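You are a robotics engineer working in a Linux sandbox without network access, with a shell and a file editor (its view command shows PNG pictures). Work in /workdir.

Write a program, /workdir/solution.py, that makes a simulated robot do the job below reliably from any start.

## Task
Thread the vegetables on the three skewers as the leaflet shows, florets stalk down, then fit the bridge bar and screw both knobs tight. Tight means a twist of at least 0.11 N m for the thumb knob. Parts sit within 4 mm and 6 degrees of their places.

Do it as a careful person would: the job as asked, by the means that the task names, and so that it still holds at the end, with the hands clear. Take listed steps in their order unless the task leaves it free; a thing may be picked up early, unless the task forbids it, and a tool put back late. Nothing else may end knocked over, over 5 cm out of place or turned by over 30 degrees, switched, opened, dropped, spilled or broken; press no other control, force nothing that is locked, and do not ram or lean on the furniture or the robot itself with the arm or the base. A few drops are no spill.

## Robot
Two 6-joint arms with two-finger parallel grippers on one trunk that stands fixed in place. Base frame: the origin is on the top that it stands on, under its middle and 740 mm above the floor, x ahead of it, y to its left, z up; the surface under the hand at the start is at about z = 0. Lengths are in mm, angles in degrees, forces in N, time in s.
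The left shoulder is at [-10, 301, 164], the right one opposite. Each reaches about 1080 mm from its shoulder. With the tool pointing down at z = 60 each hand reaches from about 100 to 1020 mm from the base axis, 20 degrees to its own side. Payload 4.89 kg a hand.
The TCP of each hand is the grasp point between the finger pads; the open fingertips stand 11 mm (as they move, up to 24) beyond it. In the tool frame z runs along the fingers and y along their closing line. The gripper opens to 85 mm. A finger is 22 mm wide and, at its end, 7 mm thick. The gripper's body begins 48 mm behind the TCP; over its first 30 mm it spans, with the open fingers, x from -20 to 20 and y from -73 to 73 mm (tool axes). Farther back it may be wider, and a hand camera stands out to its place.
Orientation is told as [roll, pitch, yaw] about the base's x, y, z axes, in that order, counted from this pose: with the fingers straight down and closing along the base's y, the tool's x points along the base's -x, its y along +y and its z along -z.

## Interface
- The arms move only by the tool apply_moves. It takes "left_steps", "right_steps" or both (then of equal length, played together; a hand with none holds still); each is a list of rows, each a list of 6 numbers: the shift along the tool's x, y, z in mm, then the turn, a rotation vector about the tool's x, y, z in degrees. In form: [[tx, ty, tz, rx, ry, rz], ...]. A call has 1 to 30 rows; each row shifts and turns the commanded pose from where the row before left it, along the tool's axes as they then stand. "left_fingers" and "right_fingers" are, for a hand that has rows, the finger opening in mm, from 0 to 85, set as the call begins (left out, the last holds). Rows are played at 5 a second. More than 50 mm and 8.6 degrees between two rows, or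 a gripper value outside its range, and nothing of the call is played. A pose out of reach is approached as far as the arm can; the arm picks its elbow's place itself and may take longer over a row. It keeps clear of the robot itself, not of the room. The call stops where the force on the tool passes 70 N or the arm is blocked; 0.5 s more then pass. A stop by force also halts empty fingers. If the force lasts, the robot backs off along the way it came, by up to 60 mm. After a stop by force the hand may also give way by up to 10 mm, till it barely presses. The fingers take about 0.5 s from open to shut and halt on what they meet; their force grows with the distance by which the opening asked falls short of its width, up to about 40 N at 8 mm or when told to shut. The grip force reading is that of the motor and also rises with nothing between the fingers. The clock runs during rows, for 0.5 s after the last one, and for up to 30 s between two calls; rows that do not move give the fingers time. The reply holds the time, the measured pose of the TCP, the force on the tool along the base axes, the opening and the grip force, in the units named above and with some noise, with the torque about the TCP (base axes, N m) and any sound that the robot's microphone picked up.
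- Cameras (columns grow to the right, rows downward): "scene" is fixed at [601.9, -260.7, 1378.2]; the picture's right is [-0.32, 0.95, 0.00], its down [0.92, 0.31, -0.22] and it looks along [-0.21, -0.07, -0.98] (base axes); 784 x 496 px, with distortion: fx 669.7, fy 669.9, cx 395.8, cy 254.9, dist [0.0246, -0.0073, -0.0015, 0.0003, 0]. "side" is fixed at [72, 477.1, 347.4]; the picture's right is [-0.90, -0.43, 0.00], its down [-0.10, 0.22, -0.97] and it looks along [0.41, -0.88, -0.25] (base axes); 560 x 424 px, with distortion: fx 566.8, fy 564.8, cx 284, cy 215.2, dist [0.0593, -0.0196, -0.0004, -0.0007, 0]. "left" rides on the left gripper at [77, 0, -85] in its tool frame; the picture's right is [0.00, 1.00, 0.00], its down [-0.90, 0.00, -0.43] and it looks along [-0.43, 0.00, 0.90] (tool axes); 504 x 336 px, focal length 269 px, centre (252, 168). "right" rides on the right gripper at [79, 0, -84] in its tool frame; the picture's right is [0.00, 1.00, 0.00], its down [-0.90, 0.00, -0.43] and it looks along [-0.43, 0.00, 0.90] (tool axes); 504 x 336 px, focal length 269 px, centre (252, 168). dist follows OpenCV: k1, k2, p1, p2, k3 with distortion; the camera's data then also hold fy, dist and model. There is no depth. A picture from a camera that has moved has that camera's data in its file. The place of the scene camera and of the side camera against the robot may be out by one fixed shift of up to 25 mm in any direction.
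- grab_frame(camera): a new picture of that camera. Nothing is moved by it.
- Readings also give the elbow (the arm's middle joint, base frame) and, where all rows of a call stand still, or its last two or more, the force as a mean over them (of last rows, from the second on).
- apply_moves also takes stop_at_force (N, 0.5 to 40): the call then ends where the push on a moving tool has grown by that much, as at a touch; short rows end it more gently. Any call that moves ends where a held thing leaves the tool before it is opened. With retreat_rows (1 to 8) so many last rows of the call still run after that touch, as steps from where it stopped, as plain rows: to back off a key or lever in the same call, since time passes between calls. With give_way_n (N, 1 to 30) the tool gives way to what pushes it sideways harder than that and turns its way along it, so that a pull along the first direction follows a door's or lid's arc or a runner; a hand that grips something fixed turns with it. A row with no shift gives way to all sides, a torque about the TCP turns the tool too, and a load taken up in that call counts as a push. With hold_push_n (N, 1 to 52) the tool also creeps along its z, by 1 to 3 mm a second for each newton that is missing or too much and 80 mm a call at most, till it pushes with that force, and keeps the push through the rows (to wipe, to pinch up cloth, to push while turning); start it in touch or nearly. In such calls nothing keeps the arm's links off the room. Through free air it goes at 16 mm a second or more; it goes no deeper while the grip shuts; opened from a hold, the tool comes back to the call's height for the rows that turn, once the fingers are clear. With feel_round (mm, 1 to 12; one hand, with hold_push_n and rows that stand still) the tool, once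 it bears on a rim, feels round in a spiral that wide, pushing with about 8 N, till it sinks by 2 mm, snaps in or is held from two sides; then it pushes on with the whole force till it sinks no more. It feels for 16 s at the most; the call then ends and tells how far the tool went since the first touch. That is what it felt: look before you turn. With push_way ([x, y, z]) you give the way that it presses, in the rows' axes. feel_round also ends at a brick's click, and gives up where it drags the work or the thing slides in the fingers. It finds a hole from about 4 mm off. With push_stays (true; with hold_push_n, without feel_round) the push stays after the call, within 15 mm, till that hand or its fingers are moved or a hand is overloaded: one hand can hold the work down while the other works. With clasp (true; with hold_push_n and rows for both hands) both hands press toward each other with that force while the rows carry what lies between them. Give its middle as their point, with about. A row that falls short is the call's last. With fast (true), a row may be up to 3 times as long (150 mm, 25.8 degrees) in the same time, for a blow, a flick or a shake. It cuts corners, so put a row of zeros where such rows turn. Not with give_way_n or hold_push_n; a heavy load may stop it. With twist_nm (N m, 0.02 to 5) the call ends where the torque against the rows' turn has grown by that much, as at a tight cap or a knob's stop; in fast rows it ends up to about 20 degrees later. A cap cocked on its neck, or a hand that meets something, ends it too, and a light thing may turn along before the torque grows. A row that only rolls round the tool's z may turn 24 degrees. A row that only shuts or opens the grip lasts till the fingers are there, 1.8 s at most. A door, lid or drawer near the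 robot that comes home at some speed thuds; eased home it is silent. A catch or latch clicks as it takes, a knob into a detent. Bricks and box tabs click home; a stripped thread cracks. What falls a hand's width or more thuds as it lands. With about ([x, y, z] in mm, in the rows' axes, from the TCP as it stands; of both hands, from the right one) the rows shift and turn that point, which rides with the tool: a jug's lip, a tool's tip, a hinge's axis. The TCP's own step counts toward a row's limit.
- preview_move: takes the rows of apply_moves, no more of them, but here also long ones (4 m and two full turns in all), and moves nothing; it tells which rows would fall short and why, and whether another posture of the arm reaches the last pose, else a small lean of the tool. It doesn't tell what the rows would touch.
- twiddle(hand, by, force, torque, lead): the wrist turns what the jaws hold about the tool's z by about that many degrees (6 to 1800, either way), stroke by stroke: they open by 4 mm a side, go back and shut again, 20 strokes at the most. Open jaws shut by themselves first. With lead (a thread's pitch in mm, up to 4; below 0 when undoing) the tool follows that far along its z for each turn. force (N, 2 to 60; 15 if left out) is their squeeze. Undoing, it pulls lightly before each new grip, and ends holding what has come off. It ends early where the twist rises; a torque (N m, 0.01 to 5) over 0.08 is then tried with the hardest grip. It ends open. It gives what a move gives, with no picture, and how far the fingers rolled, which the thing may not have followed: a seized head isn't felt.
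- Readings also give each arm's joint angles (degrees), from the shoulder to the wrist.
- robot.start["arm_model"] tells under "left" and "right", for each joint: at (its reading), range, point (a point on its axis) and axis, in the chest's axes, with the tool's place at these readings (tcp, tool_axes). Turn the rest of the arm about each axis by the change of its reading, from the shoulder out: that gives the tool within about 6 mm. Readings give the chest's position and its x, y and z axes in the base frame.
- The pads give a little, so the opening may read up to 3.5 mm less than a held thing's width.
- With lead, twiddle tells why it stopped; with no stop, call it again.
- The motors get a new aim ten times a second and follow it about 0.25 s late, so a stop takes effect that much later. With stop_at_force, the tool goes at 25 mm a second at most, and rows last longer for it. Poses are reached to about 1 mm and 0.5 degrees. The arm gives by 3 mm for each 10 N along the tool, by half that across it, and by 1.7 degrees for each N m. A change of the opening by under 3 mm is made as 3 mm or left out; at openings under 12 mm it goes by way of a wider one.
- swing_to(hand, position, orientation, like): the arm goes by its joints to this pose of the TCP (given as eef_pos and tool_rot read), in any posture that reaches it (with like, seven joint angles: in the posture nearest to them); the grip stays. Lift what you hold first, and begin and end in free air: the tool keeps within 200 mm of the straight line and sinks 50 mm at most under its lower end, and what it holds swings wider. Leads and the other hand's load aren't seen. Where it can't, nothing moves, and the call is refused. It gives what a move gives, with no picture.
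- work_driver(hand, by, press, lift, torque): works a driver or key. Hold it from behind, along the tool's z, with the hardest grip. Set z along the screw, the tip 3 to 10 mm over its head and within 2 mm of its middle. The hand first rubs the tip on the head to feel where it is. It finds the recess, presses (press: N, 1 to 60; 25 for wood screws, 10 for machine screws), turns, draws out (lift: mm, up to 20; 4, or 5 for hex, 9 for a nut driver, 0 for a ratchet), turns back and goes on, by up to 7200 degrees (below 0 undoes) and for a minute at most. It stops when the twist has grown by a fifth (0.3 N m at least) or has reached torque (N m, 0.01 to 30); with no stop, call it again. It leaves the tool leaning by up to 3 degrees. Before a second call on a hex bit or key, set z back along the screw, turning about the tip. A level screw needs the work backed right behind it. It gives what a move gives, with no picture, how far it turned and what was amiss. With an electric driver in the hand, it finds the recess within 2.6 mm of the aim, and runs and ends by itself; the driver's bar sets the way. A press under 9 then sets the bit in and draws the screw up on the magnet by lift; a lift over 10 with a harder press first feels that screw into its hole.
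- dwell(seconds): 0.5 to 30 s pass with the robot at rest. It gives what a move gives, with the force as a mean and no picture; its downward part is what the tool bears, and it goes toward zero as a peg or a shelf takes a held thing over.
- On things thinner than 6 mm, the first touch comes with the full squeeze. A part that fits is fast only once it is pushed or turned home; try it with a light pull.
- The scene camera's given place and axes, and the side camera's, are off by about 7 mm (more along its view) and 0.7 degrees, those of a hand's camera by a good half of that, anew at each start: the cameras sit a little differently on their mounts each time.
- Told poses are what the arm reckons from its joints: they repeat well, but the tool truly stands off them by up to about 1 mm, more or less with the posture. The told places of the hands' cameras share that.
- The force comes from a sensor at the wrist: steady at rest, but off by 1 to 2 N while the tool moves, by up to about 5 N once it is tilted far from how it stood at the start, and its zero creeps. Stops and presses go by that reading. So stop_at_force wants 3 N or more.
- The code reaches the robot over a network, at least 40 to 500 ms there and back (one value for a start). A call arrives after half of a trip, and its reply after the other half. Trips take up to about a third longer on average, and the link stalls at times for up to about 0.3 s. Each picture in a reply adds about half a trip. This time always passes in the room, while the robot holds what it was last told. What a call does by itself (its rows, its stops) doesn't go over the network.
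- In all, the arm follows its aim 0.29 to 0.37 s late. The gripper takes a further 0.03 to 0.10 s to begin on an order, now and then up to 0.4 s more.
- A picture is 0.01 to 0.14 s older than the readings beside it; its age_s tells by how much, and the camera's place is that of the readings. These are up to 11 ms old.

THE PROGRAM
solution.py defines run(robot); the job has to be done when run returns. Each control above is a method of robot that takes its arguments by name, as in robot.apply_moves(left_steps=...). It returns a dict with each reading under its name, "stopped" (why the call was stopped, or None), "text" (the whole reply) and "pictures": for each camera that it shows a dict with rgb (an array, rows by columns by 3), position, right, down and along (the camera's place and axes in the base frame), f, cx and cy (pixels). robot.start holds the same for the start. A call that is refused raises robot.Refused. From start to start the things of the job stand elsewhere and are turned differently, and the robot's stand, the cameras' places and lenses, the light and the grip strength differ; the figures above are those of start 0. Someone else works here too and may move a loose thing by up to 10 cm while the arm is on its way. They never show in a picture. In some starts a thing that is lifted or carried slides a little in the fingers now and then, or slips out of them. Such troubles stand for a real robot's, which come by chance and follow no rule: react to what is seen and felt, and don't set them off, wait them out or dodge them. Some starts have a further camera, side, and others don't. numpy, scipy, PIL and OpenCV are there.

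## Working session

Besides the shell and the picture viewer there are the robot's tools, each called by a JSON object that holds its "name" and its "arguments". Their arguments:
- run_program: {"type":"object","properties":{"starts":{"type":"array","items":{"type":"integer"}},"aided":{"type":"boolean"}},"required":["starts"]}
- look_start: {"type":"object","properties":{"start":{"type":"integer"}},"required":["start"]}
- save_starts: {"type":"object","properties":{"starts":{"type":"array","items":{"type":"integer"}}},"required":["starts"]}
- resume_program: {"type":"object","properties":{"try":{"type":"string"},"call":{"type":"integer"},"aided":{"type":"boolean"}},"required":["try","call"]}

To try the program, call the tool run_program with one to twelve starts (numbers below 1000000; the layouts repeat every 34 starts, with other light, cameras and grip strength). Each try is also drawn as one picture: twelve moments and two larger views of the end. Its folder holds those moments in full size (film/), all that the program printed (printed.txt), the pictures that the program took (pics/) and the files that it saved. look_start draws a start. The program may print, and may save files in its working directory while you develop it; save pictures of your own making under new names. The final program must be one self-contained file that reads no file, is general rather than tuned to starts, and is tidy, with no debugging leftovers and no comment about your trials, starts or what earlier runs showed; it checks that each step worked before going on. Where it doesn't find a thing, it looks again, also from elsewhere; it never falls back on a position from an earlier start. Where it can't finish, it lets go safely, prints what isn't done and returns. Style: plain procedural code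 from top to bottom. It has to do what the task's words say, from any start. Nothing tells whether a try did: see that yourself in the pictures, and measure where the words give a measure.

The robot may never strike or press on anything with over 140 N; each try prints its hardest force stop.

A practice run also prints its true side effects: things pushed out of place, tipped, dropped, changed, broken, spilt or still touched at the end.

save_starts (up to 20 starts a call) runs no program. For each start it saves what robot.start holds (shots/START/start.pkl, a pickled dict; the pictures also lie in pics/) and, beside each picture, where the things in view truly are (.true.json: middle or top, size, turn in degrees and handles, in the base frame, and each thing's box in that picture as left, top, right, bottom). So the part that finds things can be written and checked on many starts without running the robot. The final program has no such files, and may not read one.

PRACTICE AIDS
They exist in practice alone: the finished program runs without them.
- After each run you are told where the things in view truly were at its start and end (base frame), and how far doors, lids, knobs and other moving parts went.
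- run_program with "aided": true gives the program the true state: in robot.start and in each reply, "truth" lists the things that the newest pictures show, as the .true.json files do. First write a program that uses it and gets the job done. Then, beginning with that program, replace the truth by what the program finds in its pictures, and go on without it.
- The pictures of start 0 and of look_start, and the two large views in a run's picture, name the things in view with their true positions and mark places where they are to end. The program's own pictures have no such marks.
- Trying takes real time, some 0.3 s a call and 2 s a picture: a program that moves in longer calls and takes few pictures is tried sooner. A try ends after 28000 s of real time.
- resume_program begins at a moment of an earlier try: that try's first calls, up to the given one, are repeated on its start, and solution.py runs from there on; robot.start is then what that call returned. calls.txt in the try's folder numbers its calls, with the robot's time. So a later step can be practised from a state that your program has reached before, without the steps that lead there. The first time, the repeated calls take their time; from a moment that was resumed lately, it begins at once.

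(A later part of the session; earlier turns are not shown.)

```bash
cd /workdir && cat src/c_view.py src/d_calib.py src/e_fit.py
```

```text
# ---------------------------------------------------------------- pictures

WOOD_TINT = np.array([0.22, -0.28])
BALL = unit(np.array([way for way in itertools.product((-1.0, 0.0, 1.0), repeat=3) if any(way)]))


def camera_pose(picture):
    axes = np.array([picture["right"], picture["down"], picture["along"]], float).T
    return make_pose(picture["position"], Rotation.from_matrix(axes).as_matrix())


def project(view, points):
    local = (points - view["eye"][:3, 3]) @ view["eye"][:3, :3]
    return view["f"] * local[..., :2] / np.maximum(local[..., 2:], 1.0) + view["middle"]


def rays(view, pixels):
    flat = (np.asarray(pixels, float) - view["middle"]) / view["f"]
    return unit(np.concatenate([flat, np.ones_like(flat[..., :1])], -1)) @ view["eye"][:3, :3].T


def sample(image, pixels):
    """The image's values at these places, between the pixels too; 0 outside."""
    where = np.clip(pixels - 0.5, -10, 5000).astype(np.float32).reshape(-1, pixels.shape[-2], 2)
    values = cv2.remap(np.asarray(image, np.float32), where, None, cv2.INTER_LINEAR)
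    return values.reshape(pixels.shape[:-1] + image.shape[2:])


def blot_out(mask, view, points):
    """Clears the pixels that a convex body with these corners hides."""
    points = np.asarray(points, float)
    points = points[(points - view["eye"][:3, 3]) @ view["eye"][:3, 2] > 15]
    if len(points) > 2:
        pixels = np.clip((project(view, points) - 0.5) * 16, -3e5, 3e5).round().astype(np.int32)
        cv2.fillConvexPoly(mask, cv2.convexHull(pixels), 0, shift=4)


def colour_gains(images):
    """Gains that make white neutral and give the table its usual brightness."""
    pixels = np.vstack([cv2.blur(image.astype(np.float32), (5, 5))[::3, ::3].reshape(-1, 3) for image in images])
    pixels = pixels[(pixels.max(1) > 60) & (pixels.max(1) < 245)] + 1
    tint = np.log(pixels[:, ::2] / pixels[:, 1:2])
    counts = ndimage.gaussian_filter(np.histogram2d(*tint.T, bins=200, range=[[-1, 1], [-1, 1]])[0], 2.5)
    pairs = counts * np.roll(counts, -np.round(WOOD_TINT * 100).astype(int), (0, 1))
    white = (np.array(np.unravel_index(np.argmax(pairs), pairs.shape)) - 99.5) / 100
    wood = np.linalg.norm(tint - white - WOOD_TINT, axis=1) < 0.08
    return np.exp([-white[0], 0, -white[1]]) * 105 / np.median(pixels[wood, 1])


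def clear_of_robot(view, rods, margin=5):
    """The pixels that neither the fingers nor these rods hide."""
    y, tip = view["opening"] / 2, fingertip(view["opening"])
    mask = np.ones(view["raw"].shape[:2], np.uint8)
    for side in (-1, 1):
        for wide, ys, zs in ((11, (0, 8), (0, -38)), (9, (0, 13), (-7, -38)), (16, (1, 34), (-38, -60))):
            corners = [(x, side * (y + b), tip + c) for x in (-wide, wide) for b in ys for c in zs]
            blot_out(mask, view, carry(view["tool"], np.array(corners)))
    for end, other_end, radius in rods:
        blot_out(mask, view, (np.linspace(end, other_end, 6)[:, None] + radius * BALL).reshape(-1, 3))
    return cv2.erode(mask, cv2.getStructuringElement(cv2.MORPH_ELLIPSE, (margin, margin)))


def make_view(cell, hand, picture):
    """A hand camera's picture with even colours and with the camera's corrected place."""
    view = {"hand": hand, "raw": picture["rgb"], "told": camera_pose(picture), "f": picture["f"],
            "middle": np.array([picture["cx"], picture["cy"]]), "opening": opening_of(cell, hand),
            "tool": camera_pose(picture) @ np.linalg.inv(cell["mount"][hand]),
            "arms": [(end[0], other_end[0], radius) for arm in SIDE
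                     for end, other_end, radius in arm_links(cell, arm, joints_of(cell, arm))[1][:4 if arm == hand else 8]]}
    develop(cell, view)
    return view


def ramp(values, zero, one):
    return np.clip((values - zero) / (one - zero), 0, 1)


def colour_maps(rgb, glare):
    """For each material, how much each pixel looks like it, from 0 to 1. In glare, all pale materials look alike."""
    soft = cv2.GaussianBlur(rgb, (0, 0), 0.8) + 4
    light = soft[..., 1]
    red, blue = [np.log(soft[..., k] / light) * (1 + 0.55 * ramp(light, 130, 235)) for k in (0, 2)]
    green = -red - 0.82 * blue
    plain = ramp(abs(green), 0.11, 0.06)
    yellow = ramp(blue, -0.4, -0.52) * ramp(light, 95, 115) * ramp(red, -0.1, -0.04)
    maps = {"wood": plain * ramp(red, 0.08, 0.13) * ramp(light, 22, 32),
            "white": ramp(abs(green), 0.055, 0.03) * ramp(abs(red), 0.08, 0.05) * ramp(light, 60, 85),
            "tray": ramp(blue - red, 0.07, 0.16) * ramp(green, 0.3, 0.2) * ramp(green, -0.2, -0.12),
            "corn": np.maximum(ramp(red, 0.1, 0.17), yellow) * ramp(red, 0.6, 0.48) * ramp(green, 0.1, 0.2) * ramp(light, 32, 48),
            "pale": ramp(abs(red), 0.17, 0.12) * ramp(green, 0.025, 0.06) * ramp(light, 45, 70),
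            "peel": ramp(red, 0.22, 0.15) * ramp(red, -0.4, -0.25) * ramp(green, 0.09, 0.17) * ramp(light, 85, 60),
            "pepper": ramp(green, -0.25, -0.55) * ramp(blue, -0.55, -0.4),
            "knob": ramp(light, 105, 75) * ramp(red, 0.15, 0.08) * ramp(blue - red, 0.2, 0.13) * ramp(green, 0.15, 0.09),
            "metal": ramp(abs(green), 0.1, 0.05) * ramp(abs(red), 0.12, 0.07) * ramp(light, 35, 55)}
    maps["flesh"] = maps["pale"] * ramp(green, 0.11, 0.16)
    maps["courgette"] = np.maximum(maps["peel"], maps["flesh"] * ramp(red + 0.13 * blue, 0.025, 0.005))
    maps["floret"] = maps["pale"] * ramp(green, 0.17, 0.12)
    maps["knob"] = np.maximum(maps["knob"], ramp(light, 45, 30) * ramp(abs(green), 0.25, 0.15))
    for name in ("pale", "flesh", "courgette", "floret"):
        maps[name] = np.maximum(maps[name], 0.7 * glare * (1 - yellow))
    return maps


def develop(cell, view):
    hand = view["hand"]
    view["eye"] = view["told"] @ cell["camera_error"][hand]
    gains = cell["gains"][hand].astype(np.float32)
    view["rgb"] = np.minimum(view["raw"] * gains, 255 * gains.min())
    view["maps"] = colour_maps(view["rgb"], ramp(cv2.blur(view["rgb"][..., 1], (3, 3)) / gains.min(), 240, 250))
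    view["tone"] = np.sqrt(cv2.GaussianBlur(view["raw"] * gains, (0, 0), 0.6))
    view["free"] = clear_of_robot(view, view["arms"] + MAST, 5 if hand in cell["calibrated"] else 25)


def look(cell, hand):
    return make_view(cell, hand, cell["robot"].grab_frame(camera=hand)["pictures"][hand])


def close_up(cell, hand):
    """A picture of something so near that only the fingers can hide it."""
    view = look(cell, hand)
    return dict(view, free=clear_of_robot(view, []))


def sight_is_free(cell, hand, joints, target):
    """For rows of joint angles: whether nothing big stands between the hand's camera and the target."""
    pose, links = arm_links(cell, hand, joints)
    eye = (pose @ cell["mount"][hand])[:, :3, 3]
    line = target + np.linspace(0.12, 0.9, 12)[:, None] * (eye - target)[:, None]
    gap = room_distance(cell, line)
    if cell["stand"] is not None and np.linalg.norm(target - cell["stand"][:3, 3]) > 75:
        gap = np.minimum(gap, stand_distance(cell, line) + 6)
    for end, other_end, radius in links[:4] + arm_links(cell, OTHER[hand], joints_of(cell, OTHER[hand]))[1]:
        gap = np.minimum(gap, rod_distance(line, end[:, None], other_end[:, None]) - radius)
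    return gap.min(axis=1) > 14


def viewpoints(cell, hand, target, away, earlier=(), slant=25.0):
    """Tool poses that show the target from a side other than the earlier views', the handiest first."""
    mount = cell["mount"][hand]
    axes = np.array([tool_axes(roll, pitch, yaw) for yaw in range(-180, 180, 20) for pitch in (-35, -18, 0, 22, 45)
                     for roll in (-25, 0, 25)])
    spots = unit(np.array([[x, y, 1.0] for x in (-0.4, 0, 0.4) for y in (-0.25, 0.0)])) * away
    ways = (axes @ mount[:3, :3] @ spots.T).transpose(0, 2, 1).reshape(-1, 3)
    axes, off_middle = np.repeat(axes, len(spots), axis=0), np.tile(np.linalg.norm(spots[:, :2], axis=1) / away, len(axes))
    poses = make_pose(target - ways - axes @ mount[:3, 3], axes)
    joints, good = solve_joints(cell, hand, poses)
    steep = np.degrees(np.arccos(-ways[:, 2] / away))
    cost = (np.linalg.norm((joints - joints_of(cell, hand)) * JOINT_SWEEP, axis=1) / 25 + abs(steep - slant)
            + 15 * off_middle + 0.2 * np.degrees(np.arccos(np.clip(-axes[:, 2, 2], -1, 1))))
    for view in earlier:
        apart = np.degrees(np.arccos(np.clip(unit(ways) @ unit(target - view["eye"][:3, 3]), -1, 1)))
        cost += 2.5 * np.maximum(42 - apart, 0)
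    order = np.array([k for k in np.argsort(cost) if good[k] and steep[k] < 58], int)
    for first in range(0, len(order), 400):
        some = order[first:first + 400]
        good = (clearance(cell, hand, joints[some], 85.0, floor=52.0) > 5) & sight_is_free(cell, hand, joints[some], target)
        if good.any():
            return poses[some][good]
    return poses[:0]


def look_at(cell, hand, target, away, earlier=(), slant=25.0, fingers=85.0, load=None):
    """Takes a picture of the target from about so far away, or from farther where there is no room."""
    for farther in (0, 60, 140):
        for pose in viewpoints(cell, hand, target, away + farther, earlier, slant)[:32:8]:
            if travel(cell, hand, pose, fingers, load):
                return look(cell, hand)
    return None


# ---------------------------------------------------------------- how a hand's camera sits on its mount

def features(view):
    if "features" not in view:
        grey = np.clip(view["rgb"].mean(2), 0, 255).astype(np.uint8)
        finder = cv2.SIFT_create(700, contrastThreshold=0.02, enable_precise_upscale=True)
        points, looks = finder.detectAndCompute(grey, cv2.erode(view["free"], np.ones((9, 9), np.uint8)))
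        view["features"] = np.reshape([point.pt for point in points], (-1, 2)) + 0.5, looks
    return view["features"]


def meeting(eye, way, other_eye, other_way):
    """For pairs of sight lines: by how much they miss each other (radians), and where they come closest."""
    base = other_eye - eye
    normal, other_normal = np.cross(unit(base), way), np.cross(unit(base), other_way)
    miss = np.sum(normal * other_way, -1) / np.sqrt(np.sum(normal ** 2 + other_normal ** 2, -1) + 1e-9)
    across = np.cross(way, other_way)
    reach = np.sum(np.cross(base, other_way) * across, -1) / (np.sum(across ** 2, -1) + 1e-12)
    return miss, eye + reach[..., None] * way


def shared_points(view, other):
    """The pixels at which two views show the same spots."""
    (pixels, looks), (other_pixels, other_looks) = features(view), features(other)
    if min(len(pixels), len(other_pixels)) < 10 or np.linalg.norm(view["eye"][:3, 3] - other["eye"][:3, 3]) < 30:
        return np.zeros((0, 2, 2))
    pairs = np.reshape([(pixels[best.queryIdx], other_pixels[best.trainIdx])
                        for best, second in cv2.BFMatcher().knnMatch(looks, other_looks, k=2)
                        if best.distance < 0.75 * second.distance], (-1, 2, 2))
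    miss, spots = meeting(view["eye"][:3, 3], rays(view, pairs[:, 0]), other["eye"][:3, 3], rays(other, pairs[:, 1]))
    return pairs[(abs(miss) < 0.035) & (spots[:, 2] > -40) & (spots[:, 2] < 0.8 * view["eye"][2, 3])]


def calibrate(cell, hand, views):
    """Finds the camera's true place on the hand, as that at which the views' sight lines meet best."""
    told, ways, weights = [], [], []
    for view, other in itertools.combinations(views, 2):
        pairs = shared_points(view, other)
        if len(pairs) >= 10:
            told += [(view["told"], other["told"])] * len(pairs)
            ways += list(unit(np.concatenate([(pairs - view["middle"]) / view["f"], np.ones((len(pairs), 2, 1))], -1)))
            weights += [view["f"] * min(1.0, np.sqrt(40 / len(pairs)))] * len(pairs)
    if len(told) < 60:
        return False
    told, ways = np.array(told), np.array(ways)

    def misses(error):
        eyes = told @ make_pose(error[:3], turn(error[3:]))
        sight = np.einsum("nkij,nkj->nki", eyes[..., :3, :3], ways)
        return np.r_[weights * meeting(eyes[:, 0, :3, 3], sight[:, 0], eyes[:, 1, :3, 3], sight[:, 1])[0],
                     error / [15, 15, 15, 1.5, 1.5, 1.5]]

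    error = np.zeros(6)
    for scale in (2.0, 0.3):
        error = optimize.least_squares(misses, error, loss="cauchy", f_scale=scale).x
    cell["camera_error"][hand] = make_pose(error[:3], turn(error[3:]))
    cell["calibrated"].add(hand)
    for view in views:
        develop(cell, view)
    return True


# ---------------------------------------------------------------- fitting a shape to its edges in the pictures

def rings(*levels, x=0.0, half=(0.0, 0.0)):
    """Points on circles (radius, z) round the z axis; with half, on rectangles with corners that round."""
    angle = (np.arange(32) + 0.5) * np.pi / 16
    way = np.c_[np.cos(angle), np.sin(angle)]
    return np.vstack([np.c_[radius * way + np.sign(way) * half + [x, 0], np.full(32, z)] for radius, z in levels])


def both_faces(radius, z, material, role, **shape):
    return [(rings((radius, side * z), **shape), material, role) for side in (1, -1)]


# Each shape is a list of convex pieces: their points, their material, and what they are.
SHAPE = {
    "corn": [(rings((19.6, -11), (20.8, -8), (20.8, 8), (19.6, 11)), "corn", "body")]
    + both_faces(15.3, 11, "pale", "face") + both_faces(3.7, 11, "pale", "hole"),
    "courgette": [(rings((19.5, -10), (19.5, 10)), "courgette", "body")]
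    + both_faces(19.0, 10, "flesh", "face") + both_faces(3.7, 10, "pale", "hole"),
    "pepper": [(rings((5.5, -6), (7.5, -3), (7.5, 2), (4.5, 6), half=(10.3, 10.3)), "pepper", "body")]
    + both_faces(0.8, 6, "pepper", "hole", half=(2.7, 2.7)),
    "floret": [(rings((14, -6), (18, -3), (19.3, 2), (18, 7), (14, 12), (7, 15.5)), "floret", "body"),
               (rings((10.5, -16), (11.5, -8)), "pale", "body"), (rings((3.9, 15.5)), "pale", "hole"),
               (rings((3.9, -16)), "pale", "hole"), (rings((10.5, -16)), "flesh", "face")],
    "knob": [(rings((13.3, -8.5), (13.3, 7), (9, 8.5)), "knob", "body")],
    "bar": both_faces(0.1, 5, "metal", "face", half=(81.9, 10.9))
    + [hole for x in (-SKEWER_PITCH, 0, SKEWER_PITCH) for hole in both_faces(3.9, 5, "metal", "hole", x=x)],
    "stand": [(rings((14.5, 15.7), half=(90.8, 35.8)), "tray", "body")]}


def corners_of(kind, pose):
    return carry(pose, np.vstack([points for points, _, _ in SHAPE[kind]]))


def contours(kind, pose, view):
    """Where the shape's edges should show: points on them, their outward directions, material and role."""
    found, hulls = [], []
    eye = (view["eye"][:3, 3] - pose[:3, 3]) @ pose[:3, :3]
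    for points, material, role in SHAPE[kind]:
        if role != "body" and unit(eye - points.mean(0))[2] * np.sign(points[0, 2]) < 0.3:
            continue
        points = carry(pose, points)
        pixels = project(view, points).astype(np.float32)
        order = cv2.convexHull(pixels, returnPoints=False)[:, 0]
        sides = pixels[np.roll(order, -1)] - pixels[order]
        run = np.r_[0, np.cumsum(np.linalg.norm(sides, axis=1) + 1e-6)]
        count = int(np.clip(run[-1] / 4, 12, 140))
        marks = (np.arange(count) + 0.5) * run[-1] / count
        side = np.searchsorted(run, marks) - 1
        share = ((marks - run[side]) / np.diff(run)[side])[:, None]
        points = (1 - share) * points[order[side]] + share * points[np.roll(order, -1)[side]]
        found.append((points, unit(sides[side] @ [[0, -1], [1, 0]]), material, role))
        hulls.append(pixels[order] if role == "body" else None)
    for number, (points, outward, material, role) in enumerate(found):
        pixels = project(view, points)
        shown = np.min([sample(view["free"], pixels + step * outward) for step in (-3, 3)], axis=0) > 0.9
        for other, hull in enumerate(hulls):
            if role == "body" and hull is not None and other != number:
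                shown &= [cv2.pointPolygonTest(hull, pixel, False) < 0 for pixel in (pixels + 2 * outward).tolist()]
        if shown.any():
            yield points[shown], outward[shown], material, role


def nearest_edges(view, pixels, outward, material, role, reach):
    """How far out from these pixels the material's edge truly lies, and how plain it is there, from 0 to 1."""
    steps = np.arange(-2 * reach - 5, 2 * reach + 6) / 2
    line = pixels[:, None] + steps[:, None] * outward[:, None]
    tone, inside = sample(view["tone"], line), sample(view["maps"][material], line)
    rise = tone[:, 7:-3] - tone[:, 3:-7]
    if role == "hole":
        strength = np.maximum(rise.sum(-1), 0) / 1.7 * (0.3 + 0.7 * inside[:, 10:])
    elif material == "tray":
        strength = np.maximum(rise[..., 0] - rise[..., 2], 0) * inside[:, :-10]
    else:
        strength = np.linalg.norm(rise, axis=-1) * np.maximum(inside[:, :-10] - 0.85 * inside[:, 10:], 0)
    steps = steps[5:-5]
    best = np.argmax(strength / (1 + (steps / reach) ** 2), axis=1)
    peak = strength[np.arange(len(best)), best]
    near = np.maximum(strength - 0.6 * peak[:, None], 0) * (abs(steps - steps[best][:, None]) <= 1.5) + 1e-9
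    return near @ steps / near.sum(1), ramp(peak, 0.1, 0.7)


def fit_shape(kind, pose, views, slack, reaches=(12, 8, 5, 4, 3, 3), slack_axes=np.eye(3)):
    """Moves the shape from this pose till its edges lie on those in the views. slack tells how far it may be
    off along and about the axes. Returns the pose and, for each role, the share of edges that agree."""
    first = pose
    stiff = np.diag(1 / np.asarray(slack, float)) @ np.kron(np.eye(2), slack_axes.T)
    for reach in reaches:
        slopes, offsets, weights, roles = [np.zeros((0, 6))], [[]], [[]], []
        for view in views:
            for points, outward, material, role in contours(kind, pose, view):
                pixels = project(view, points)
                offset, plain = nearest_edges(view, pixels, outward, material, role, reach)
                slope = np.stack([np.sum((project(view, points + 0.1 * axis) - pixels) * outward, 1) * 10 for axis in np.eye(3)], 1)
                slopes.append(np.c_[slope, np.radians(np.cross(points - pose[:3, 3], slope))])
                offsets.append(offset)
                weights.append(plain)
                roles += [role] * len(points)
        slopes, offsets, weights, roles = np.vstack(slopes), np.hstack(offsets), np.hstack(weights), np.array(roles)
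        strayed = np.r_[pose[:3, 3] - first[:3, 3], turn_between(pose[:3, :3].T, first[:3, :3].T)]
        change = np.zeros(6)
        for _ in range(4):
            trust = 0.4 * weights / (1 + ((offsets - slopes @ change) / (reach / 3)) ** 2)
            change = np.linalg.solve((slopes.T * trust) @ slopes + stiff.T @ stiff,
                                     (slopes.T * trust) @ offsets - stiff.T @ stiff @ strayed)
        pose = make_pose(pose[:3, 3] + change[:3], turn(change[3:]) @ pose[:3, :3])
    agree = weights / (1 + ((offsets - slopes @ change) / 1.5) ** 4)
    scores = {role: float(agree[roles == role].mean()) for role in set(roles)}
    scores["all"] = float(agree.sum() / (len(agree) + 3))
    return pose, scores
```

```bash
cd /workdir && cat src/f_find.py src/g_survey.py
```

```text
# ---------------------------------------------------------------- finding things on the table

MAP_STEP = 3.0
MAP_X, MAP_Y = np.arange(-40.0, 790.0, MAP_STEP), np.arange(-1080.0, 520.0, MAP_STEP)
MAP = np.stack(np.broadcast_arrays(MAP_X[:, None], MAP_Y, 0.0), -1)
LEAFLET_LIMIT = 495.0
WORK_AREA = 400.0


def map_cells(points):
    cells = np.round((points[..., :2] - MAP[0, 0, :2]) / MAP_STEP).astype(int)
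    return tuple(np.moveaxis(np.clip(cells, 0, np.array(MAP.shape[:2]) - 1), -1, 0))


def seen_as(views, points, material):
    """For each point, whether some view shows this material right behind it."""
    return np.max([sample(view["maps"][material] * view["free"], project(view, points)) for view in views], axis=0) > 0.6


def measure_room(cell):
    """Takes the walls to stand where the wood ends, and leaflets where the far strip of the table is hidden."""
    wood = ndimage.binary_opening(seen_as(cell["survey"], MAP, "wood"), np.ones((3, 3)))
    rows, columns = MAP_Y[wood[MAP_X > 60].sum(0) > 12], MAP_X[wood.sum(1) > 12]
    cell["side_wall"] = min(cell["arm_extent"], rows.min(initial=0.0) - 6)
    cell["far_wall"] = max(LEAFLET_LIMIT + 200, columns.max(initial=0.0) + 6)
    hidden = ndimage.label((wood[(MAP_X > 630) & (MAP_X < 680)].sum(0) < 3) & (MAP_Y > cell["side_wall"]))[0]
    fronts = np.max(wood * np.where(MAP_X < 630, MAP_X, 0)[:, None], axis=0)
    cell["leaflets"] = [(max(LEAFLET_LIMIT, np.percentile(fronts[run][8:-8], 85) - 2), MAP_Y[run][0] - 3, MAP_Y[run][-1] + 3)
                        for run, in ndimage.find_objects(hidden) if len(MAP_Y[run]) > 30]


def clear_of_furniture(cell, view):
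    """The pixels that neither the robot, a leaflet nor a threaded part hides."""
    mask = view["free"].copy()
    for front, low, high in cell["leaflets"]:
        blot_out(mask, view, [(front + back, y, z) for y in np.linspace(low, high, 12)
                              for back, z in ((0, 0), (45, 90), (90, 180), (135, 265), (230, 0))])
    for shoulder in cell["shoulder"].values():
        blot_out(mask, view, rings((79, 0), (79, 22)) + shoulder * [1, 1, 0])
    for index, stack in enumerate(cell["stacks"]):
        if stack:
            blot_out(mask, view, rings((23, COLLAR_TOP), (23, stack_top(cell, index))) + skewer_foot(cell["stand"], index))
    if cell["bar_on"]:
        blot_out(mask, view, carry(cell["stand"], rings((3, 100), (3, 132), half=(82, 12))))
    return mask


def top_view(cell, views, z=15.0):
    """The views laid out as one map from above: each material's share, and how well each spot was seen."""
    points, total, maps = MAP + z * UP, np.zeros(MAP.shape[:2]), {}
    for view in views:
        sight = view["eye"][:3, 3] - points
        steep, pixels = unit(sight)[..., 2], project(view, points)
        weight = sample(clear_of_furniture(cell, view), pixels) * ramp(steep, 0.55, 1.0) ** 2 * (sight @ view["eye"][:3, 2] < -30)
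        total += weight
        for name in ("wood", "white", "tray", "metal", "corn", "courgette", "pepper", "floret", "knob"):
            maps[name] = maps.get(name, 0) + weight * sample(view["maps"][name], pixels)
    on_table = (MAP[..., 1] > cell["side_wall"] + 8) & (MAP[..., 0] < cell["far_wall"] - 8) & (total > 0.01)
    return dict({name: (share * on_table / (total + 1e-6)).astype(np.float32) for name, share in maps.items()}, seen=total)


def mean_round(image, outer, inner=0.0):
    steps = np.arange(-20, 21) * MAP_STEP
    off = np.hypot(steps[:, None], steps)
    ring = (off <= outer) & (off >= inner)
    return cv2.filter2D(image, -1, ring / ring.sum())


def peaks(score, least, apart):
    """The map's cells with the highest scores, best first."""
    cells = np.argwhere((score == ndimage.maximum_filter(score, 5)) & (score > least))
    kept = []
    for spot in sorted(map(tuple, cells), key=lambda spot: -score[spot])[:200]:
        if all(np.linalg.norm(MAP[spot] - MAP[other]) > apart for other in kept):
            kept.append(spot)
    return kept


def best_box(image, inner, outer):
    """For each cell, how well a box of these half sizes stands out from its surround, and its best heading."""
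    steps = np.arange(-42, 43) * MAP_STEP
    headings, scores = np.arange(-180, 0, 5), []
    for angle in np.radians(headings):
        x = abs(steps[:, None] * np.cos(angle) + steps * np.sin(angle))
        y = abs(steps * np.cos(angle) - steps[:, None] * np.sin(angle))
        box = (x < inner[0]) & (y < inner[1])
        surround = (x < outer[0]) & (y < outer[1]) & ((x > inner[0] + 6) | (y > inner[1] + 6))
        scores.append(cv2.filter2D(image, -1, box / box.sum() - surround / surround.sum()))
    return np.max(scores, axis=0), headings[np.argmax(scores, axis=0)]


def candidates(chart, kind):
    """Rough poses of what looks like this kind in the map, with their scores, best first."""
    if kind == "stand":
        score, angle = best_box(chart["tray"], (100, 46), (116, 62))
    elif kind == "bar":
        score, angle = best_box(chart["metal"], (79, 8), (92, 22))
    else:
        radius, angle = WIDTH[kind] / 2, np.zeros(MAP.shape[:2])
        score = mean_round(chart[kind], radius - 2) - mean_round(chart[kind], radius + 14, radius + 8)
        if kind == "corn":
            score *= 1.4
        elif kind != "pepper":
            score -= 2 * mean_round(chart["corn"], 22)
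    z, least = HEIGHT.get(kind, 0.0) / 2, {"bar": 0.45, "knob": 0.36}.get(kind, 0.25)
    return [(make_pose(MAP[spot] + z * UP, turn(angle[spot] * UP)), score[spot]) for spot in peaks(score, least, 30)]


def doubt(cell, pose, score):
    """How unlikely a find is to be a part of this job: by its looks, and by how far it lies from the stand."""
    return distance(pose, cell["stand"]) + 4 * max(abs(pose[1, 3] - cell["stand"][1, 3]) - WORK_AREA, 0) - 1000 * score


def note_parts(cell, chart, kinds):
    """Brings the list of loose parts up to date with what the map shows."""
    for kind in kinds:
        found = [(pose, score) for pose, score in candidates(chart, kind)
                 if min(cell["far_wall"] - pose[0, 3], pose[1, 3] - cell["side_wall"]) > 16]
        found = sorted(found, key=lambda find: doubt(cell, *find))[:6]
        known = [part for part in cell["parts"] if part["kind"] == kind]
        cell["parts"] = [part for part in cell["parts"] if part["kind"] != kind]
        for part in known:
            in_sight = ndimage.minimum_filter(chart["seen"], 17)[map_cells(part["pose"][:3, 3])] > 0.15
            if not in_sight or any(distance(part["pose"], pose) < 25 for pose, _ in found):
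                cell["parts"].append(part)
        for pose, score in found:
            if all(distance(part["pose"], pose) >= 25 for part in known):
                cell["parts"].append({"kind": kind, "pose": pose, "score": score, "sure": False, "hands failed": []})


def fit_stand(rough, views):
    pose, scores = fit_shape("stand", rough, views, [20, 20, 0.01, 0.01, 0.01, 10], (20, 12, 6, 3, 3))
    return pose, scores["all"]


def measure_stand(cell, views):
    """Finds the stand by its tray's outline, where it was or else anywhere in the views. Returns whether it did."""
    views = [dict(view, free=clear_of_furniture(cell, view)) for view in views]
    fits = [fit_stand(cell["stand"], views)]
    if fits[0][1] < 0.88:
        fits += [fit_stand(rough, views) for rough, _ in candidates(top_view(cell, views), "stand")[:1]]
    pose, score = max(fits, key=lambda fit: fit[1])
    if score > 0.7:
        cell["stand"] = make_pose(pose[:3, 3] * [1, 1, 0], turn((heading(pose) % 180 - 180) * UP))
    return score > 0.7


def lying_ways(kind):
    """The turns in which a part of this kind may lie, the usual ones first."""
    spins = (0, 30, 60) if kind == "pepper" else (0,)
    yield [turn(spin * UP) for spin in spins]
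    leans = {"floret": (25, 56, 90, 125), "bar": ()}.get(kind, (25, 55, 90))
    yield ([turn(way * UP) @ turn([lean, 0, 0]) @ turn(spin * UP) for lean in leans for way in range(0, 360, 45) for spin in spins[:2]]
           + [turn([180, 0, 0])] * (kind == "floret"))


def measure_part(kind, rough, views):
    """A loose part's pose from close views, with its score."""
    best, best_score = rough, 0.0
    for ways in lying_ways(kind):
        for way in ways:
            pose = make_pose(rough[:3, 3], rough[:3, :3] @ way)
            pose, scores = fit_shape(kind, pose, views, [15, 15, 8, 15, 15, 25], (14, 10, 6, 4, 3))
            score = (2 * scores["all"] + scores.get("hole", scores["all"])) / 3
            if score > best_score:
                best, best_score = pose, score
        if best_score > 0.68:
            break
    return settle(kind, best, views), best_score


def settle(kind, pose, views):
    """Refines a loose part's pose; one that lies nearly flat on the table or a board is taken to do so exactly."""
    if kind not in ("floret", "knob") and pose[2, 2] < 0:
        pose = pose @ make_pose([0, 0, 0], turn([180, 0, 0]))
    pose, scores = fit_shape(kind, pose, views, [5, 5, 5, 8, 8, 8], (4, 3, 3))
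    foot = pose[2, 3] - HEIGHT[kind] / 2
    level = min((0.0, BOARD_TOP), key=lambda z: abs(z - foot))
    if tilt(pose) < (20 if kind == "bar" else 14) and abs(level - foot) < 4:
        flat = make_pose(pose[:3, 3] + (level - foot) * UP, turn(heading(pose) * UP))
        flat, flat_scores = fit_shape(kind, flat, views, [5, 5, 0.05, 0.05, 0.05, 8], (4, 3, 3))
        if flat_scores["all"] > scores["all"] - (0.2 if tilt(pose) < 8 and kind != "bar" else 0.05):
            return flat
    return pose


# ---------------------------------------------------------------- looking round

def begin(robot):
    start = robot.start
    cell = {"robot": robot, "reading": start, "stand": None, "stacks": [[], [], []], "bar_on": False, "tight": set(), "parts": [],
            "hand": None, "hold": None, "calibrated": set(), "camera_error": {hand: np.eye(4) for hand in SIDE},
            "entries": {hand: [] for hand in SIDE},
            "shoulder": {hand: np.add(start["arm_model"][hand]["point"][0], start["chest position"]) for hand in SIDE},
            "gains": {hand: colour_gains([start["pictures"][hand]["rgb"]]) for hand in SIDE}}
    cell["mount"] = {hand: np.linalg.inv(pose_of(cell, hand)) @ camera_pose(start["pictures"][hand]) for hand in SIDE}
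    cell["survey"] = [make_view(cell, hand, start["pictures"][hand]) for hand in SIDE]
    links = arm_links(cell, "right", joints_of(cell, "right"))[1]
    cell["arm_extent"] = min(min(end[0, 1], other_end[0, 1]) - radius for end, other_end, radius in links)
    measure_room(cell)
    return cell


def take_over(cell, hand):
    """Gives this hand the table, with the other arm out of its way."""
    if not (park(cell, OTHER[hand]) or park(cell, hand) and park(cell, OTHER[hand])):
        return False
    cell["hand"] = hand
    return True


def scan(cell, hand, targets, away, slant=10.0):
    views = []
    for target in targets:
        view = look_at(cell, hand, np.array(target, float), away, slant=slant)
        if view is not None:
            views.append(view)
    return views


def learn_camera(cell, hand):
    """Looks at the stand with the hand turned several ways, to learn its camera's place and colours."""
    views = []
    for roll, pitch, yaw, z in ((0, -10, 0, 250), (0, -5, -55, 230), (22, 0, -20, 210), (0, 20, 0, 200), (-22, 0, 20, 210), (0, -5, 55, 230)):
        place = cell["stand"][:3, 3] + [-pitch - 20, -2 * roll, z]
        if travel(cell, hand, make_pose(place, tool_axes(roll, pitch, 0) @ turn(yaw * UP)), 85):
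            views.append(look(cell, hand))
    own = views + [view for view in cell["survey"] if view["hand"] == hand]
    cell["gains"][hand] = colour_gains([view["raw"] for view in own])
    return calibrate(cell, hand, own) and measure_stand(cell, views)


def use_hand(cell, hand):
    return take_over(cell, hand) and (hand in cell["calibrated"] or learn_camera(cell, hand))


def survey(cell, again=0):
    """Looks over the table from the left to the wall, each time again from other places, and notes all that it shows."""
    views, y = [], 250.0 - 70 * (again % 3)
    columns = [(470, 200), (560, 330, 140), (400, 130, 600)][again % 3]
    while True:
        hand = "left" if y > -470 and (y > -250 or cell["side_wall"] > -700) else "right"
        if take_over(cell, hand):
            row = scan(cell, hand, [(x, y, 0) for x in columns], 330 if again else 400, 20 if again else 10)
            views, cell["survey"], columns = views + row, cell["survey"] + row, columns[::-1]
            measure_room(cell)
        if y < cell["side_wall"] + 130:
            break
        y = max(y - 240, cell["side_wall"] + 100)
    stands = [pose for pose, score in candidates(top_view(cell, views), "stand")[:1] if score > 0.45] if views else []
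    if not stands:
        return False
    if cell["stand"] is None or distance(cell["stand"], stands[0]) > 20:
        cell["stand"] = stands[0]
    if not use_hand(cell, "left" if cell["stand"][1, 3] > -330 else "right"):
        return False
    measure_room(cell)
    cell["chart"] = top_view(cell, views)
    note_parts(cell, cell["chart"], HEIGHT)
    return True


def look_round(cell, kind, place):
    """Looks from two sides for a part that was moved or dropped near this place."""
    views = []
    for away in (340, 300):
        view = look_at(cell, cell["hand"], place * [1, 1, 0], away, views, slant=18)
        views += [view] if view else []
    if views:
        measure_stand(cell, views)
        note_parts(cell, top_view(cell, views), [kind])
```

```bash
cd /workdir && cat src/h_grasp.py
```

```text
# ---------------------------------------------------------------- taking a part

SQUEEZE = {"corn": 3.0, "courgette": 4.2, "pepper": 4.3, "floret": 4.0, "knob": 8.5, "bar": 8.0}
FIRM_GRIP = 9.5
GRIP_DEPTH = {"corn": 8.5, "courgette": 7.5, "pepper": 3.5, "floret": 10.0, "knob": 5.5, "bar": 2.5}
MOST_LEAN = 55.0
LIFT = 70.0


def plain_grip(kind, askew=0.0):
    """A part's pose in the tool frame when it is taken as usual."""
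    return make_pose([0, 0, fingertip(WIDTH[kind]) - GRIP_DEPTH[kind]], turn([0, -askew, 0]) @ TOOL_DOWN)


def width_along(kind, pose, line):
    return np.ptp(corners_of(kind, pose) @ line)


def closing_lines(kind, pose):
    """The directions, square to the part's hole and nearly level, along which the fingers can close on it, with their costs."""
    angles = np.array([90, 270]) if kind == "bar" else np.arange(0, 360, 15)
    costs = 1.5 * (angles % 90 != 0) + 1.5 * (angles % 45 != 0) if kind == "pepper" else 0.0 * angles
    if kind not in ("pepper", "bar"):
        angles = angles + np.degrees(np.arctan2(-pose[2, 0], pose[2, 1]))
    lines = turn(angles[:, None] * UP)[:, :, 0] @ pose[:3, :3].T
    return [(line, cost + 8 * abs(line[2])) for line, cost in zip(lines, costs) if abs(line[2]) < 0.45]


def finger_points(opening, width):
    return np.array([(x, side * (opening / 2 + out), fingertip(width) - back) for side in (-1, 1) for x in (-11.5, 0, 11.5)
                     for out, back in ((0, 0), (8.5, 0), (14, 12), (22, 34))])


def open_to_view(views, points):
    """For each point, whether some view shows bare table, board or tray behind it, with the point above that."""
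    z = points[..., 2]
    return ((seen_as(views, points, "wood") & (z > 1.5)) | (seen_as(views, points, "white") & (z > BOARD_TOP + 1.5))
            | (seen_as(views, points, "tray") & (z > TRAY_FLOOR + 1.5)) | (z > 46))


def grasp_choices(kind, pose):
    """Tool poses that would take the part, with their way of approach, the part's width, its lean in the hand, and their costs."""
    choices = []
    for line, line_cost in closing_lines(kind, pose):
        up, width = unit(UP - line[2] * line), width_along(kind, pose, line)
        along_hole = np.degrees(np.arctan2(np.cross(up, pose[:3, 2]) @ line, up @ pose[:3, 2]))
        leans = [0, 10, -10, 20, -20, 30, -30, 42, -42, MOST_LEAN, -MOST_LEAN] + [along_hole] * int(2 < abs(along_hole) < 60)
        for lean in leans:
            z = -turn(lean * line) @ up
            axes = np.c_[np.cross(line, z), line, z]
            askew = (lean - along_hole + 180) % 360 - 180
            slides = (0, 22, -22) if kind == "bar" else (0,)
            for slide, short in itertools.product(slides, (0, 1.5, 3, 5, 7.5, 10)):
                aside = -np.sign(axes[2, 0]) * min(abs(lean) / 8, 5.5)
                place = pose[:3, 3] + (slide * pose[:3, 0] if kind == "bar" else 2.0 * (kind == "floret") * pose[:3, 2])
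                depth = GRIP_DEPTH[kind] - short
                if depth > -2.5 * min(abs(lean) / 20, 1):
                    tool = make_pose(place - axes @ [aside, 0, fingertip(width) - depth], axes)
                    cost = line_cost + 0.04 * abs(lean) + 0.08 * abs(askew) + 0.5 * short + 0.1 * abs(slide)
                    choices.append((tool, up, round(width), askew, cost))
    return [np.array(column) for column in zip(*choices)]


def over_clutter(cell, poses, balls, below):
    """For each tool pose, whether one of these balls comes lower than that over something other than bare table or board."""
    points = carry(poses, balls[:, :3])
    bare = ndimage.minimum_filter(cell["chart"]["wood"] + cell["chart"]["white"], 7) > 0.6
    for part in cell["parts"]:
        bare &= np.linalg.norm(MAP[..., :2] - part["pose"][:2, 3], axis=-1) > 30
    return np.any((points[..., 2] - balls[:, 3] < below) & ~bare[map_cells(points)], axis=-1)


def distinct(plans, count):
    """The first plans whose tool poses differ plainly from each other."""
    kept = []
    for plan in plans:
        if len(kept) < count and not any(alike(plan[1], other[1]) for other in kept):
            kept.append(plan)
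    return kept


def plan_grasps(cell, hand, kind, pose, index, views=()):
    """The best ways to take the part, as (cost, tool pose, way of approach, opening)."""
    choices = grasp_choices(kind, pose)
    if not choices:
        return []
    tools, ups, widths, askews, costs = choices
    steps = np.round(askews / 5) * 5
    for step in set(steps):
        costs[steps == step] += 0 if plan_threading(cell, hand, kind, plain_grip(kind, step), index) else 8
    plans = []
    for width, extra in itertools.product(set(widths), (15.0, 9.0)):
        opening, points = width + extra, carry(tools, finger_points(width + extra, width))
        total = costs + (15 - extra) / 4 + 4 * over_clutter(cell, tools, hand_balls(opening)[12:], 30)
        if views:
            total += 2.5 * np.sum(~open_to_view(views, points), axis=1)
        good = np.flatnonzero((widths == width) & (points[..., 2].min(1) > 1.5) & (total < 60))
        for height in (0.0, LIFT, LIFT / 2):
            if len(good):
                room = feasible(cell, hand, shifted(tools[good], height * ups[good]), opening, floor=-15.0)
                total[good] += 0.1 * np.maximum(8 - room, 0) + 0.5 * np.maximum(-room, 0)
                good = good[room > -5]
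        plans += [(total[k], tools[k], ups[k], opening) for k in good]
    if not plans:
        return []
    way = np.linalg.norm((solve_joints(cell, hand, [plan[1] for plan in plans])[0] - joints_of(cell, hand)) * JOINT_SWEEP, axis=1)
    return distinct([plans[k] for k in np.argsort([plan[0] for plan in plans] + way / 400)], 16)


def plan_drag(cell, hand, part):
    """Ways to draw a part to where the fingers get round it, as (cost, tool pose on its top, shift), best first."""
    kind, place = part["kind"], part["pose"][:3, 3]
    shifts = np.array([turn(way * UP)[0] * far for way in range(0, 360, 30) for far in (45, 80)])
    bare = cell["chart"]["wood" if place[2] < HEIGHT[kind] / 2 + 5 or tilt(part["pose"]) > 5 else "white"] > 0.6
    bare |= np.linalg.norm(MAP[..., :2] - place[:2], axis=-1) < 36
    track = place + np.linspace(0, 1, 8)[:, None, None, None] * shifts[:, None] + rings((WIDTH[kind] / 2 + 2, 0))
    blocked = np.mean(~bare[map_cells(track)], axis=(0, 2))
    grips = np.array([tool_axes(0, lean, way) for way in range(0, 360, 30) for lean in (0, 20, -20, 40, -40)])
    tools = make_pose((place + shifts)[:, None] - 18 * grips[:, :, 2], grips)
    ways = sum(np.sum(feasible(as_if_parked(cell, OTHER[arm]), arm, tools, 55.0, floor=-15.0) > 0, axis=1) for arm in SIDE)
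    worth = np.log(ways + 0.1) - 40 * blocked - np.linalg.norm(shifts, axis=1) / 100
    axes = np.array([tool_axes(roll, pitch, way) for way in range(0, 360, 15) for roll in range(-50, 51, 25) for pitch in range(-40, 41, 20)])
    tips = np.array([(x, y, fingertip(0.0)) for x in (-11, 0, 11) for y in (-7, 0, 7)]) @ axes.transpose(0, 2, 1)
    low = tips[..., 2:] < tips[..., 2:].min(1, keepdims=True) + 1
    top = np.r_[place[:2], corners_of(kind, part["pose"])[:, 2].max()]
    tools = make_pose(top - np.sum(tips * low, 1) / low.sum(1), axes)
    room = np.min([feasible(cell, hand, shifted(tools, by * UP), 0.0) for by in (30, -5)], axis=0)
    tools, room, plans = tools[room > -4], room[room > -4], []
    for k in np.argsort(-worth)[:4 if len(tools) else 0]:
        left = np.min([room] + [feasible(cell, hand, shifted(tools, by), 0.0) for by in (shifts[k] / 2, shifts[k], shifts[k] + 30 * UP)], axis=0)
        costs = 4 * (worth.max() - worth[k]) + 8 * (1 + tools[:, 2, 2]) + np.maximum(12 - left, 0)
        plans += [(cost, tool, shifts[k]) for cost, tool in zip(costs[left > -4], tools[left > -4])]
    return distinct(sorted(plans, key=lambda plan: plan[0]), 12)


def choose_hand(cell, part, index):
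    costs = {}
    for hand in SIDE:
        alone = as_if_parked(cell, OTHER[hand])
        plans = plan_grasps(alone, hand, part["kind"], part["pose"], index)
        costs[hand] = plans[0][0] if plans else 40 + min((plan[0] for plan in plan_drag(alone, hand, part)), default=100)
        costs[hand] += 3 * (hand != cell["hand"]) + 5 * part["hands failed"].count(hand)
    return min(costs, key=costs.get)


def examine(cell, hand, part):
    """Looks at the part closely from two sides and measures its pose. Returns the views, or None if it isn't there."""
    kind, views = part["kind"], []
    for _ in range(2):
        view = look_at(cell, hand, part["pose"][:3, 3], 220 if kind == "bar" else 185, views)
        views += [view] if view else []
    if not views:
        return None
    near = [pose for pose, _ in candidates(top_view(cell, views), kind) if distance(pose, part["pose"]) < 25]
    pose, score = measure_part(kind, near[0], views) if near else (None, 0)
    if score < (0.65 if kind in ("knob", "bar") else 0.55):
        return None
    part["pose"] = pose
    return views


def drag(cell, hand, part):
    """Draws a part out of a corner with the shut fingertips resting lightly on it."""
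    for _, tool, shift in plan_drag(cell, hand, part):
        if travel(cell, hand, shifted(tool, 30 * UP), 0.0, onward=np.array([tool, shifted(tool, shift)])):
            if move_straight(cell, hand, shifted(tool, -6 * UP), 3, stop_at_force=3):
                touching = pose_of(cell, hand)
                move_straight(cell, hand, shifted(touching, shift), 4, hold_push_n=4, push_way=list(-touching[2, :3]))
                part["pose"] = shifted(part["pose"], shift)
            lift(cell, hand, 32 * UP)
            return


def holds(cell):
    """Whether the part that was taken is still between the fingers."""
    hold = cell["hold"]
    return (hold is not None and cell["reading"][hold["hand"] + "_grip_force"] > 2.5
            and opening_of(cell, hold["hand"]) > hold["width"] - 8)


def close_on(cell, hand, kind, width):
    """Closes the fingers just enough to hold the part without bruising it. Returns whether they found it as wide as it looked."""
    opening = width - SQUEEZE[kind]
    while opening > min(width, WIDTH[kind]) - SQUEEZE[kind] - 7:
        play(cell, hand, [STILL] * 5, opening)
        force = cell["reading"][hand + "_grip_force"]
        if force > FIRM_GRIP:
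            return abs(opening_of(cell, hand) - width) < 5
        if force > 2.5:
            set_fingers(cell, hand, opening_of(cell, hand) + 3)
        opening -= 1.5 if force > 2.5 else 3.0
    return False


def held_edges(kind, grip, view):
    """Where the upper and lower edges of a part that was just taken show in the hand's camera."""
    edges = []
    for points, outward, material, role in contours(kind, view["tool"] @ grip, view):
        pixels = project(view, points)
        offset, plain = nearest_edges(view, pixels, outward, material, role, 4)
        keep = (plain > 0.5) & (abs(outward[:, 1]) > 0.6)
        if keep.any():
            edges.append(((pixels + offset[:, None] * outward)[keep], outward[keep], material, role))
    return edges


def slide_seen(cell, view):
    """By how many pixels the held part has slid or swung in the fingers since it was taken."""
    found = [nearest_edges(view, *edge, 12) for edge in cell["hold"]["edges"]]
    offset, plain = np.hstack(found + [np.zeros((2, 0))])
    return np.percentile(np.where(plain > 0.3, abs(offset), 12), 40) if len(offset) >= 8 else 0.0


def take(cell, hand, part, index, views):
    """Picks the part up. Returns whether the fingers closed on it."""
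    kind, plans = part["kind"], plan_grasps(cell, hand, part["kind"], part["pose"], index, views)
    if not plans or part["hands failed"].count(hand) == 2:
        drag(cell, hand, part)
        return False
    for _, tool, up, opening in plans:
        if travel(cell, hand, shifted(tool, LIFT * up), opening, onward=tool[None]):
            break
    else:
        return False
    view = close_up(cell, hand)
    if fit_shape(kind, part["pose"], [view], [1, 1, 1, 1, 1, 1], (4, 3))[1]["all"] < 0.35:
        return False
    before, part["pose"] = part["pose"], settle(kind, part["pose"], views + [view])
    tool, width = shifted(tool, part["pose"][:3, 3] - before[:3, 3]), width_along(kind, part["pose"], tool[:3, 1])
    stopped = move_straight(cell, hand, shifted(tool, 6 * up), 6, stop_at_force=6) or move_straight(cell, hand, tool, 3, stop_at_force=6)
    if (not stopped or np.linalg.norm(pose_of(cell, hand)[:3, 3] - tool[:3, 3]) < 2.5) and close_on(cell, hand, kind, width):
        grip = np.linalg.inv(pose_of(cell, hand)) @ part["pose"]
        upright = turn(np.degrees(np.cross(grip[:3, 2], unit(grip[:3, 2] * [1, 0, 1]))))
        grip = make_pose(grip[:3, 3] * [1, 0, 1], upright @ grip[:3, :3])
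        cell["hold"] = {"hand": hand, "kind": kind, "width": width, "grip": grip, "slid": False,
                        "edges": held_edges(kind, grip, close_up(cell, hand))}
        cell["parts"] = [other for other in cell["parts"] if other is not part]
    else:
        set_fingers(cell, hand, opening)
    lift(cell, hand, LIFT * up)
    return cell["hold"] is not None


def put_down(cell):
    """Sets the held part down on bare table near the stand, as nearly upright as the hand can lean, and lets it go."""
    hand, kind, grip, width = [cell["hold"][name] for name in ("hand", "kind", "grip", "width")]
    askew = np.degrees(np.arctan2(-grip[0, 2], -grip[2, 2]))
    axes = turn(np.arange(0, 360, 20)[:, None] * UP) @ TOOL_DOWN @ turn([0, -np.clip(askew, -MOST_LEAN, MOST_LEAN), 0])
    bare = cell["chart"]["wood"] > 0.8
    for part in cell["parts"]:
        bare &= np.linalg.norm(MAP[..., :2] - part["pose"][:2, 3], axis=-1) > (85 if part["kind"] == "bar" else 25)
    bare &= (stand_distance(cell, MAP + 20 * UP) > 25) & (room_distance(cell, MAP) > 50) & (MAP[..., 0] > 180)
    room = np.minimum(ndimage.distance_transform_edt(bare) * MAP_STEP, 95 if kind == "bar" else 50)
    score = room - 0.08 * np.linalg.norm(MAP - cell["stand"][:3, 3], axis=-1) + 100 * (room > 30)
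    load, opening = load_balls(kind, grip), width + 12
    spots = peaks(score, 60, 40)[:25]
    uprights = make_pose(np.reshape([MAP[spot] for spot in spots], (-1, 1, 3)) + 15 * UP, turn(np.arange(0, 360, 30)[:, None] * UP) @ TOOL_DOWN)
    cramped = np.sum(feasible(cell, hand, uprights, opening, floor=-15.0) > 5, axis=1) < 5
    for spot in [spots[k] for k in np.argsort(cramped, kind="stable")]:
        tools = make_pose(MAP[spot] - axes @ grip[:3, 3], axes)
        lowest = np.minimum(corners_of(kind, tools @ grip)[..., 2].min(1), carry(tools, finger_points(opening, width))[..., 2].min(1) - 1)
        tools = shifted(tools, -lowest[:, None] * UP)
        left = np.minimum(feasible(cell, hand, tools, opening, floor=-15.0), feasible(cell, hand, shifted(tools, LIFT * UP), opening, load))
        left -= 50 * over_clutter(cell, tools, np.vstack([hand_balls(opening), load]), 30)
        order = np.argsort(np.linalg.norm((solve_joints(cell, hand, tools)[0] - joints_of(cell, hand)) * JOINT_SWEEP, axis=1))
        for tool in [tools[k] for k in order if left[k] > 3][:2]:
            if holds(cell) and travel(cell, hand, shifted(tool, LIFT * UP), load=load, onward=tool[None]):
                move_straight(cell, hand, shifted(tool, -1.5 * UP), 5, stop_at_force=4)
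                set_fingers(cell, hand, opening)
                lift(cell, hand, LIFT * UP)
                return
```

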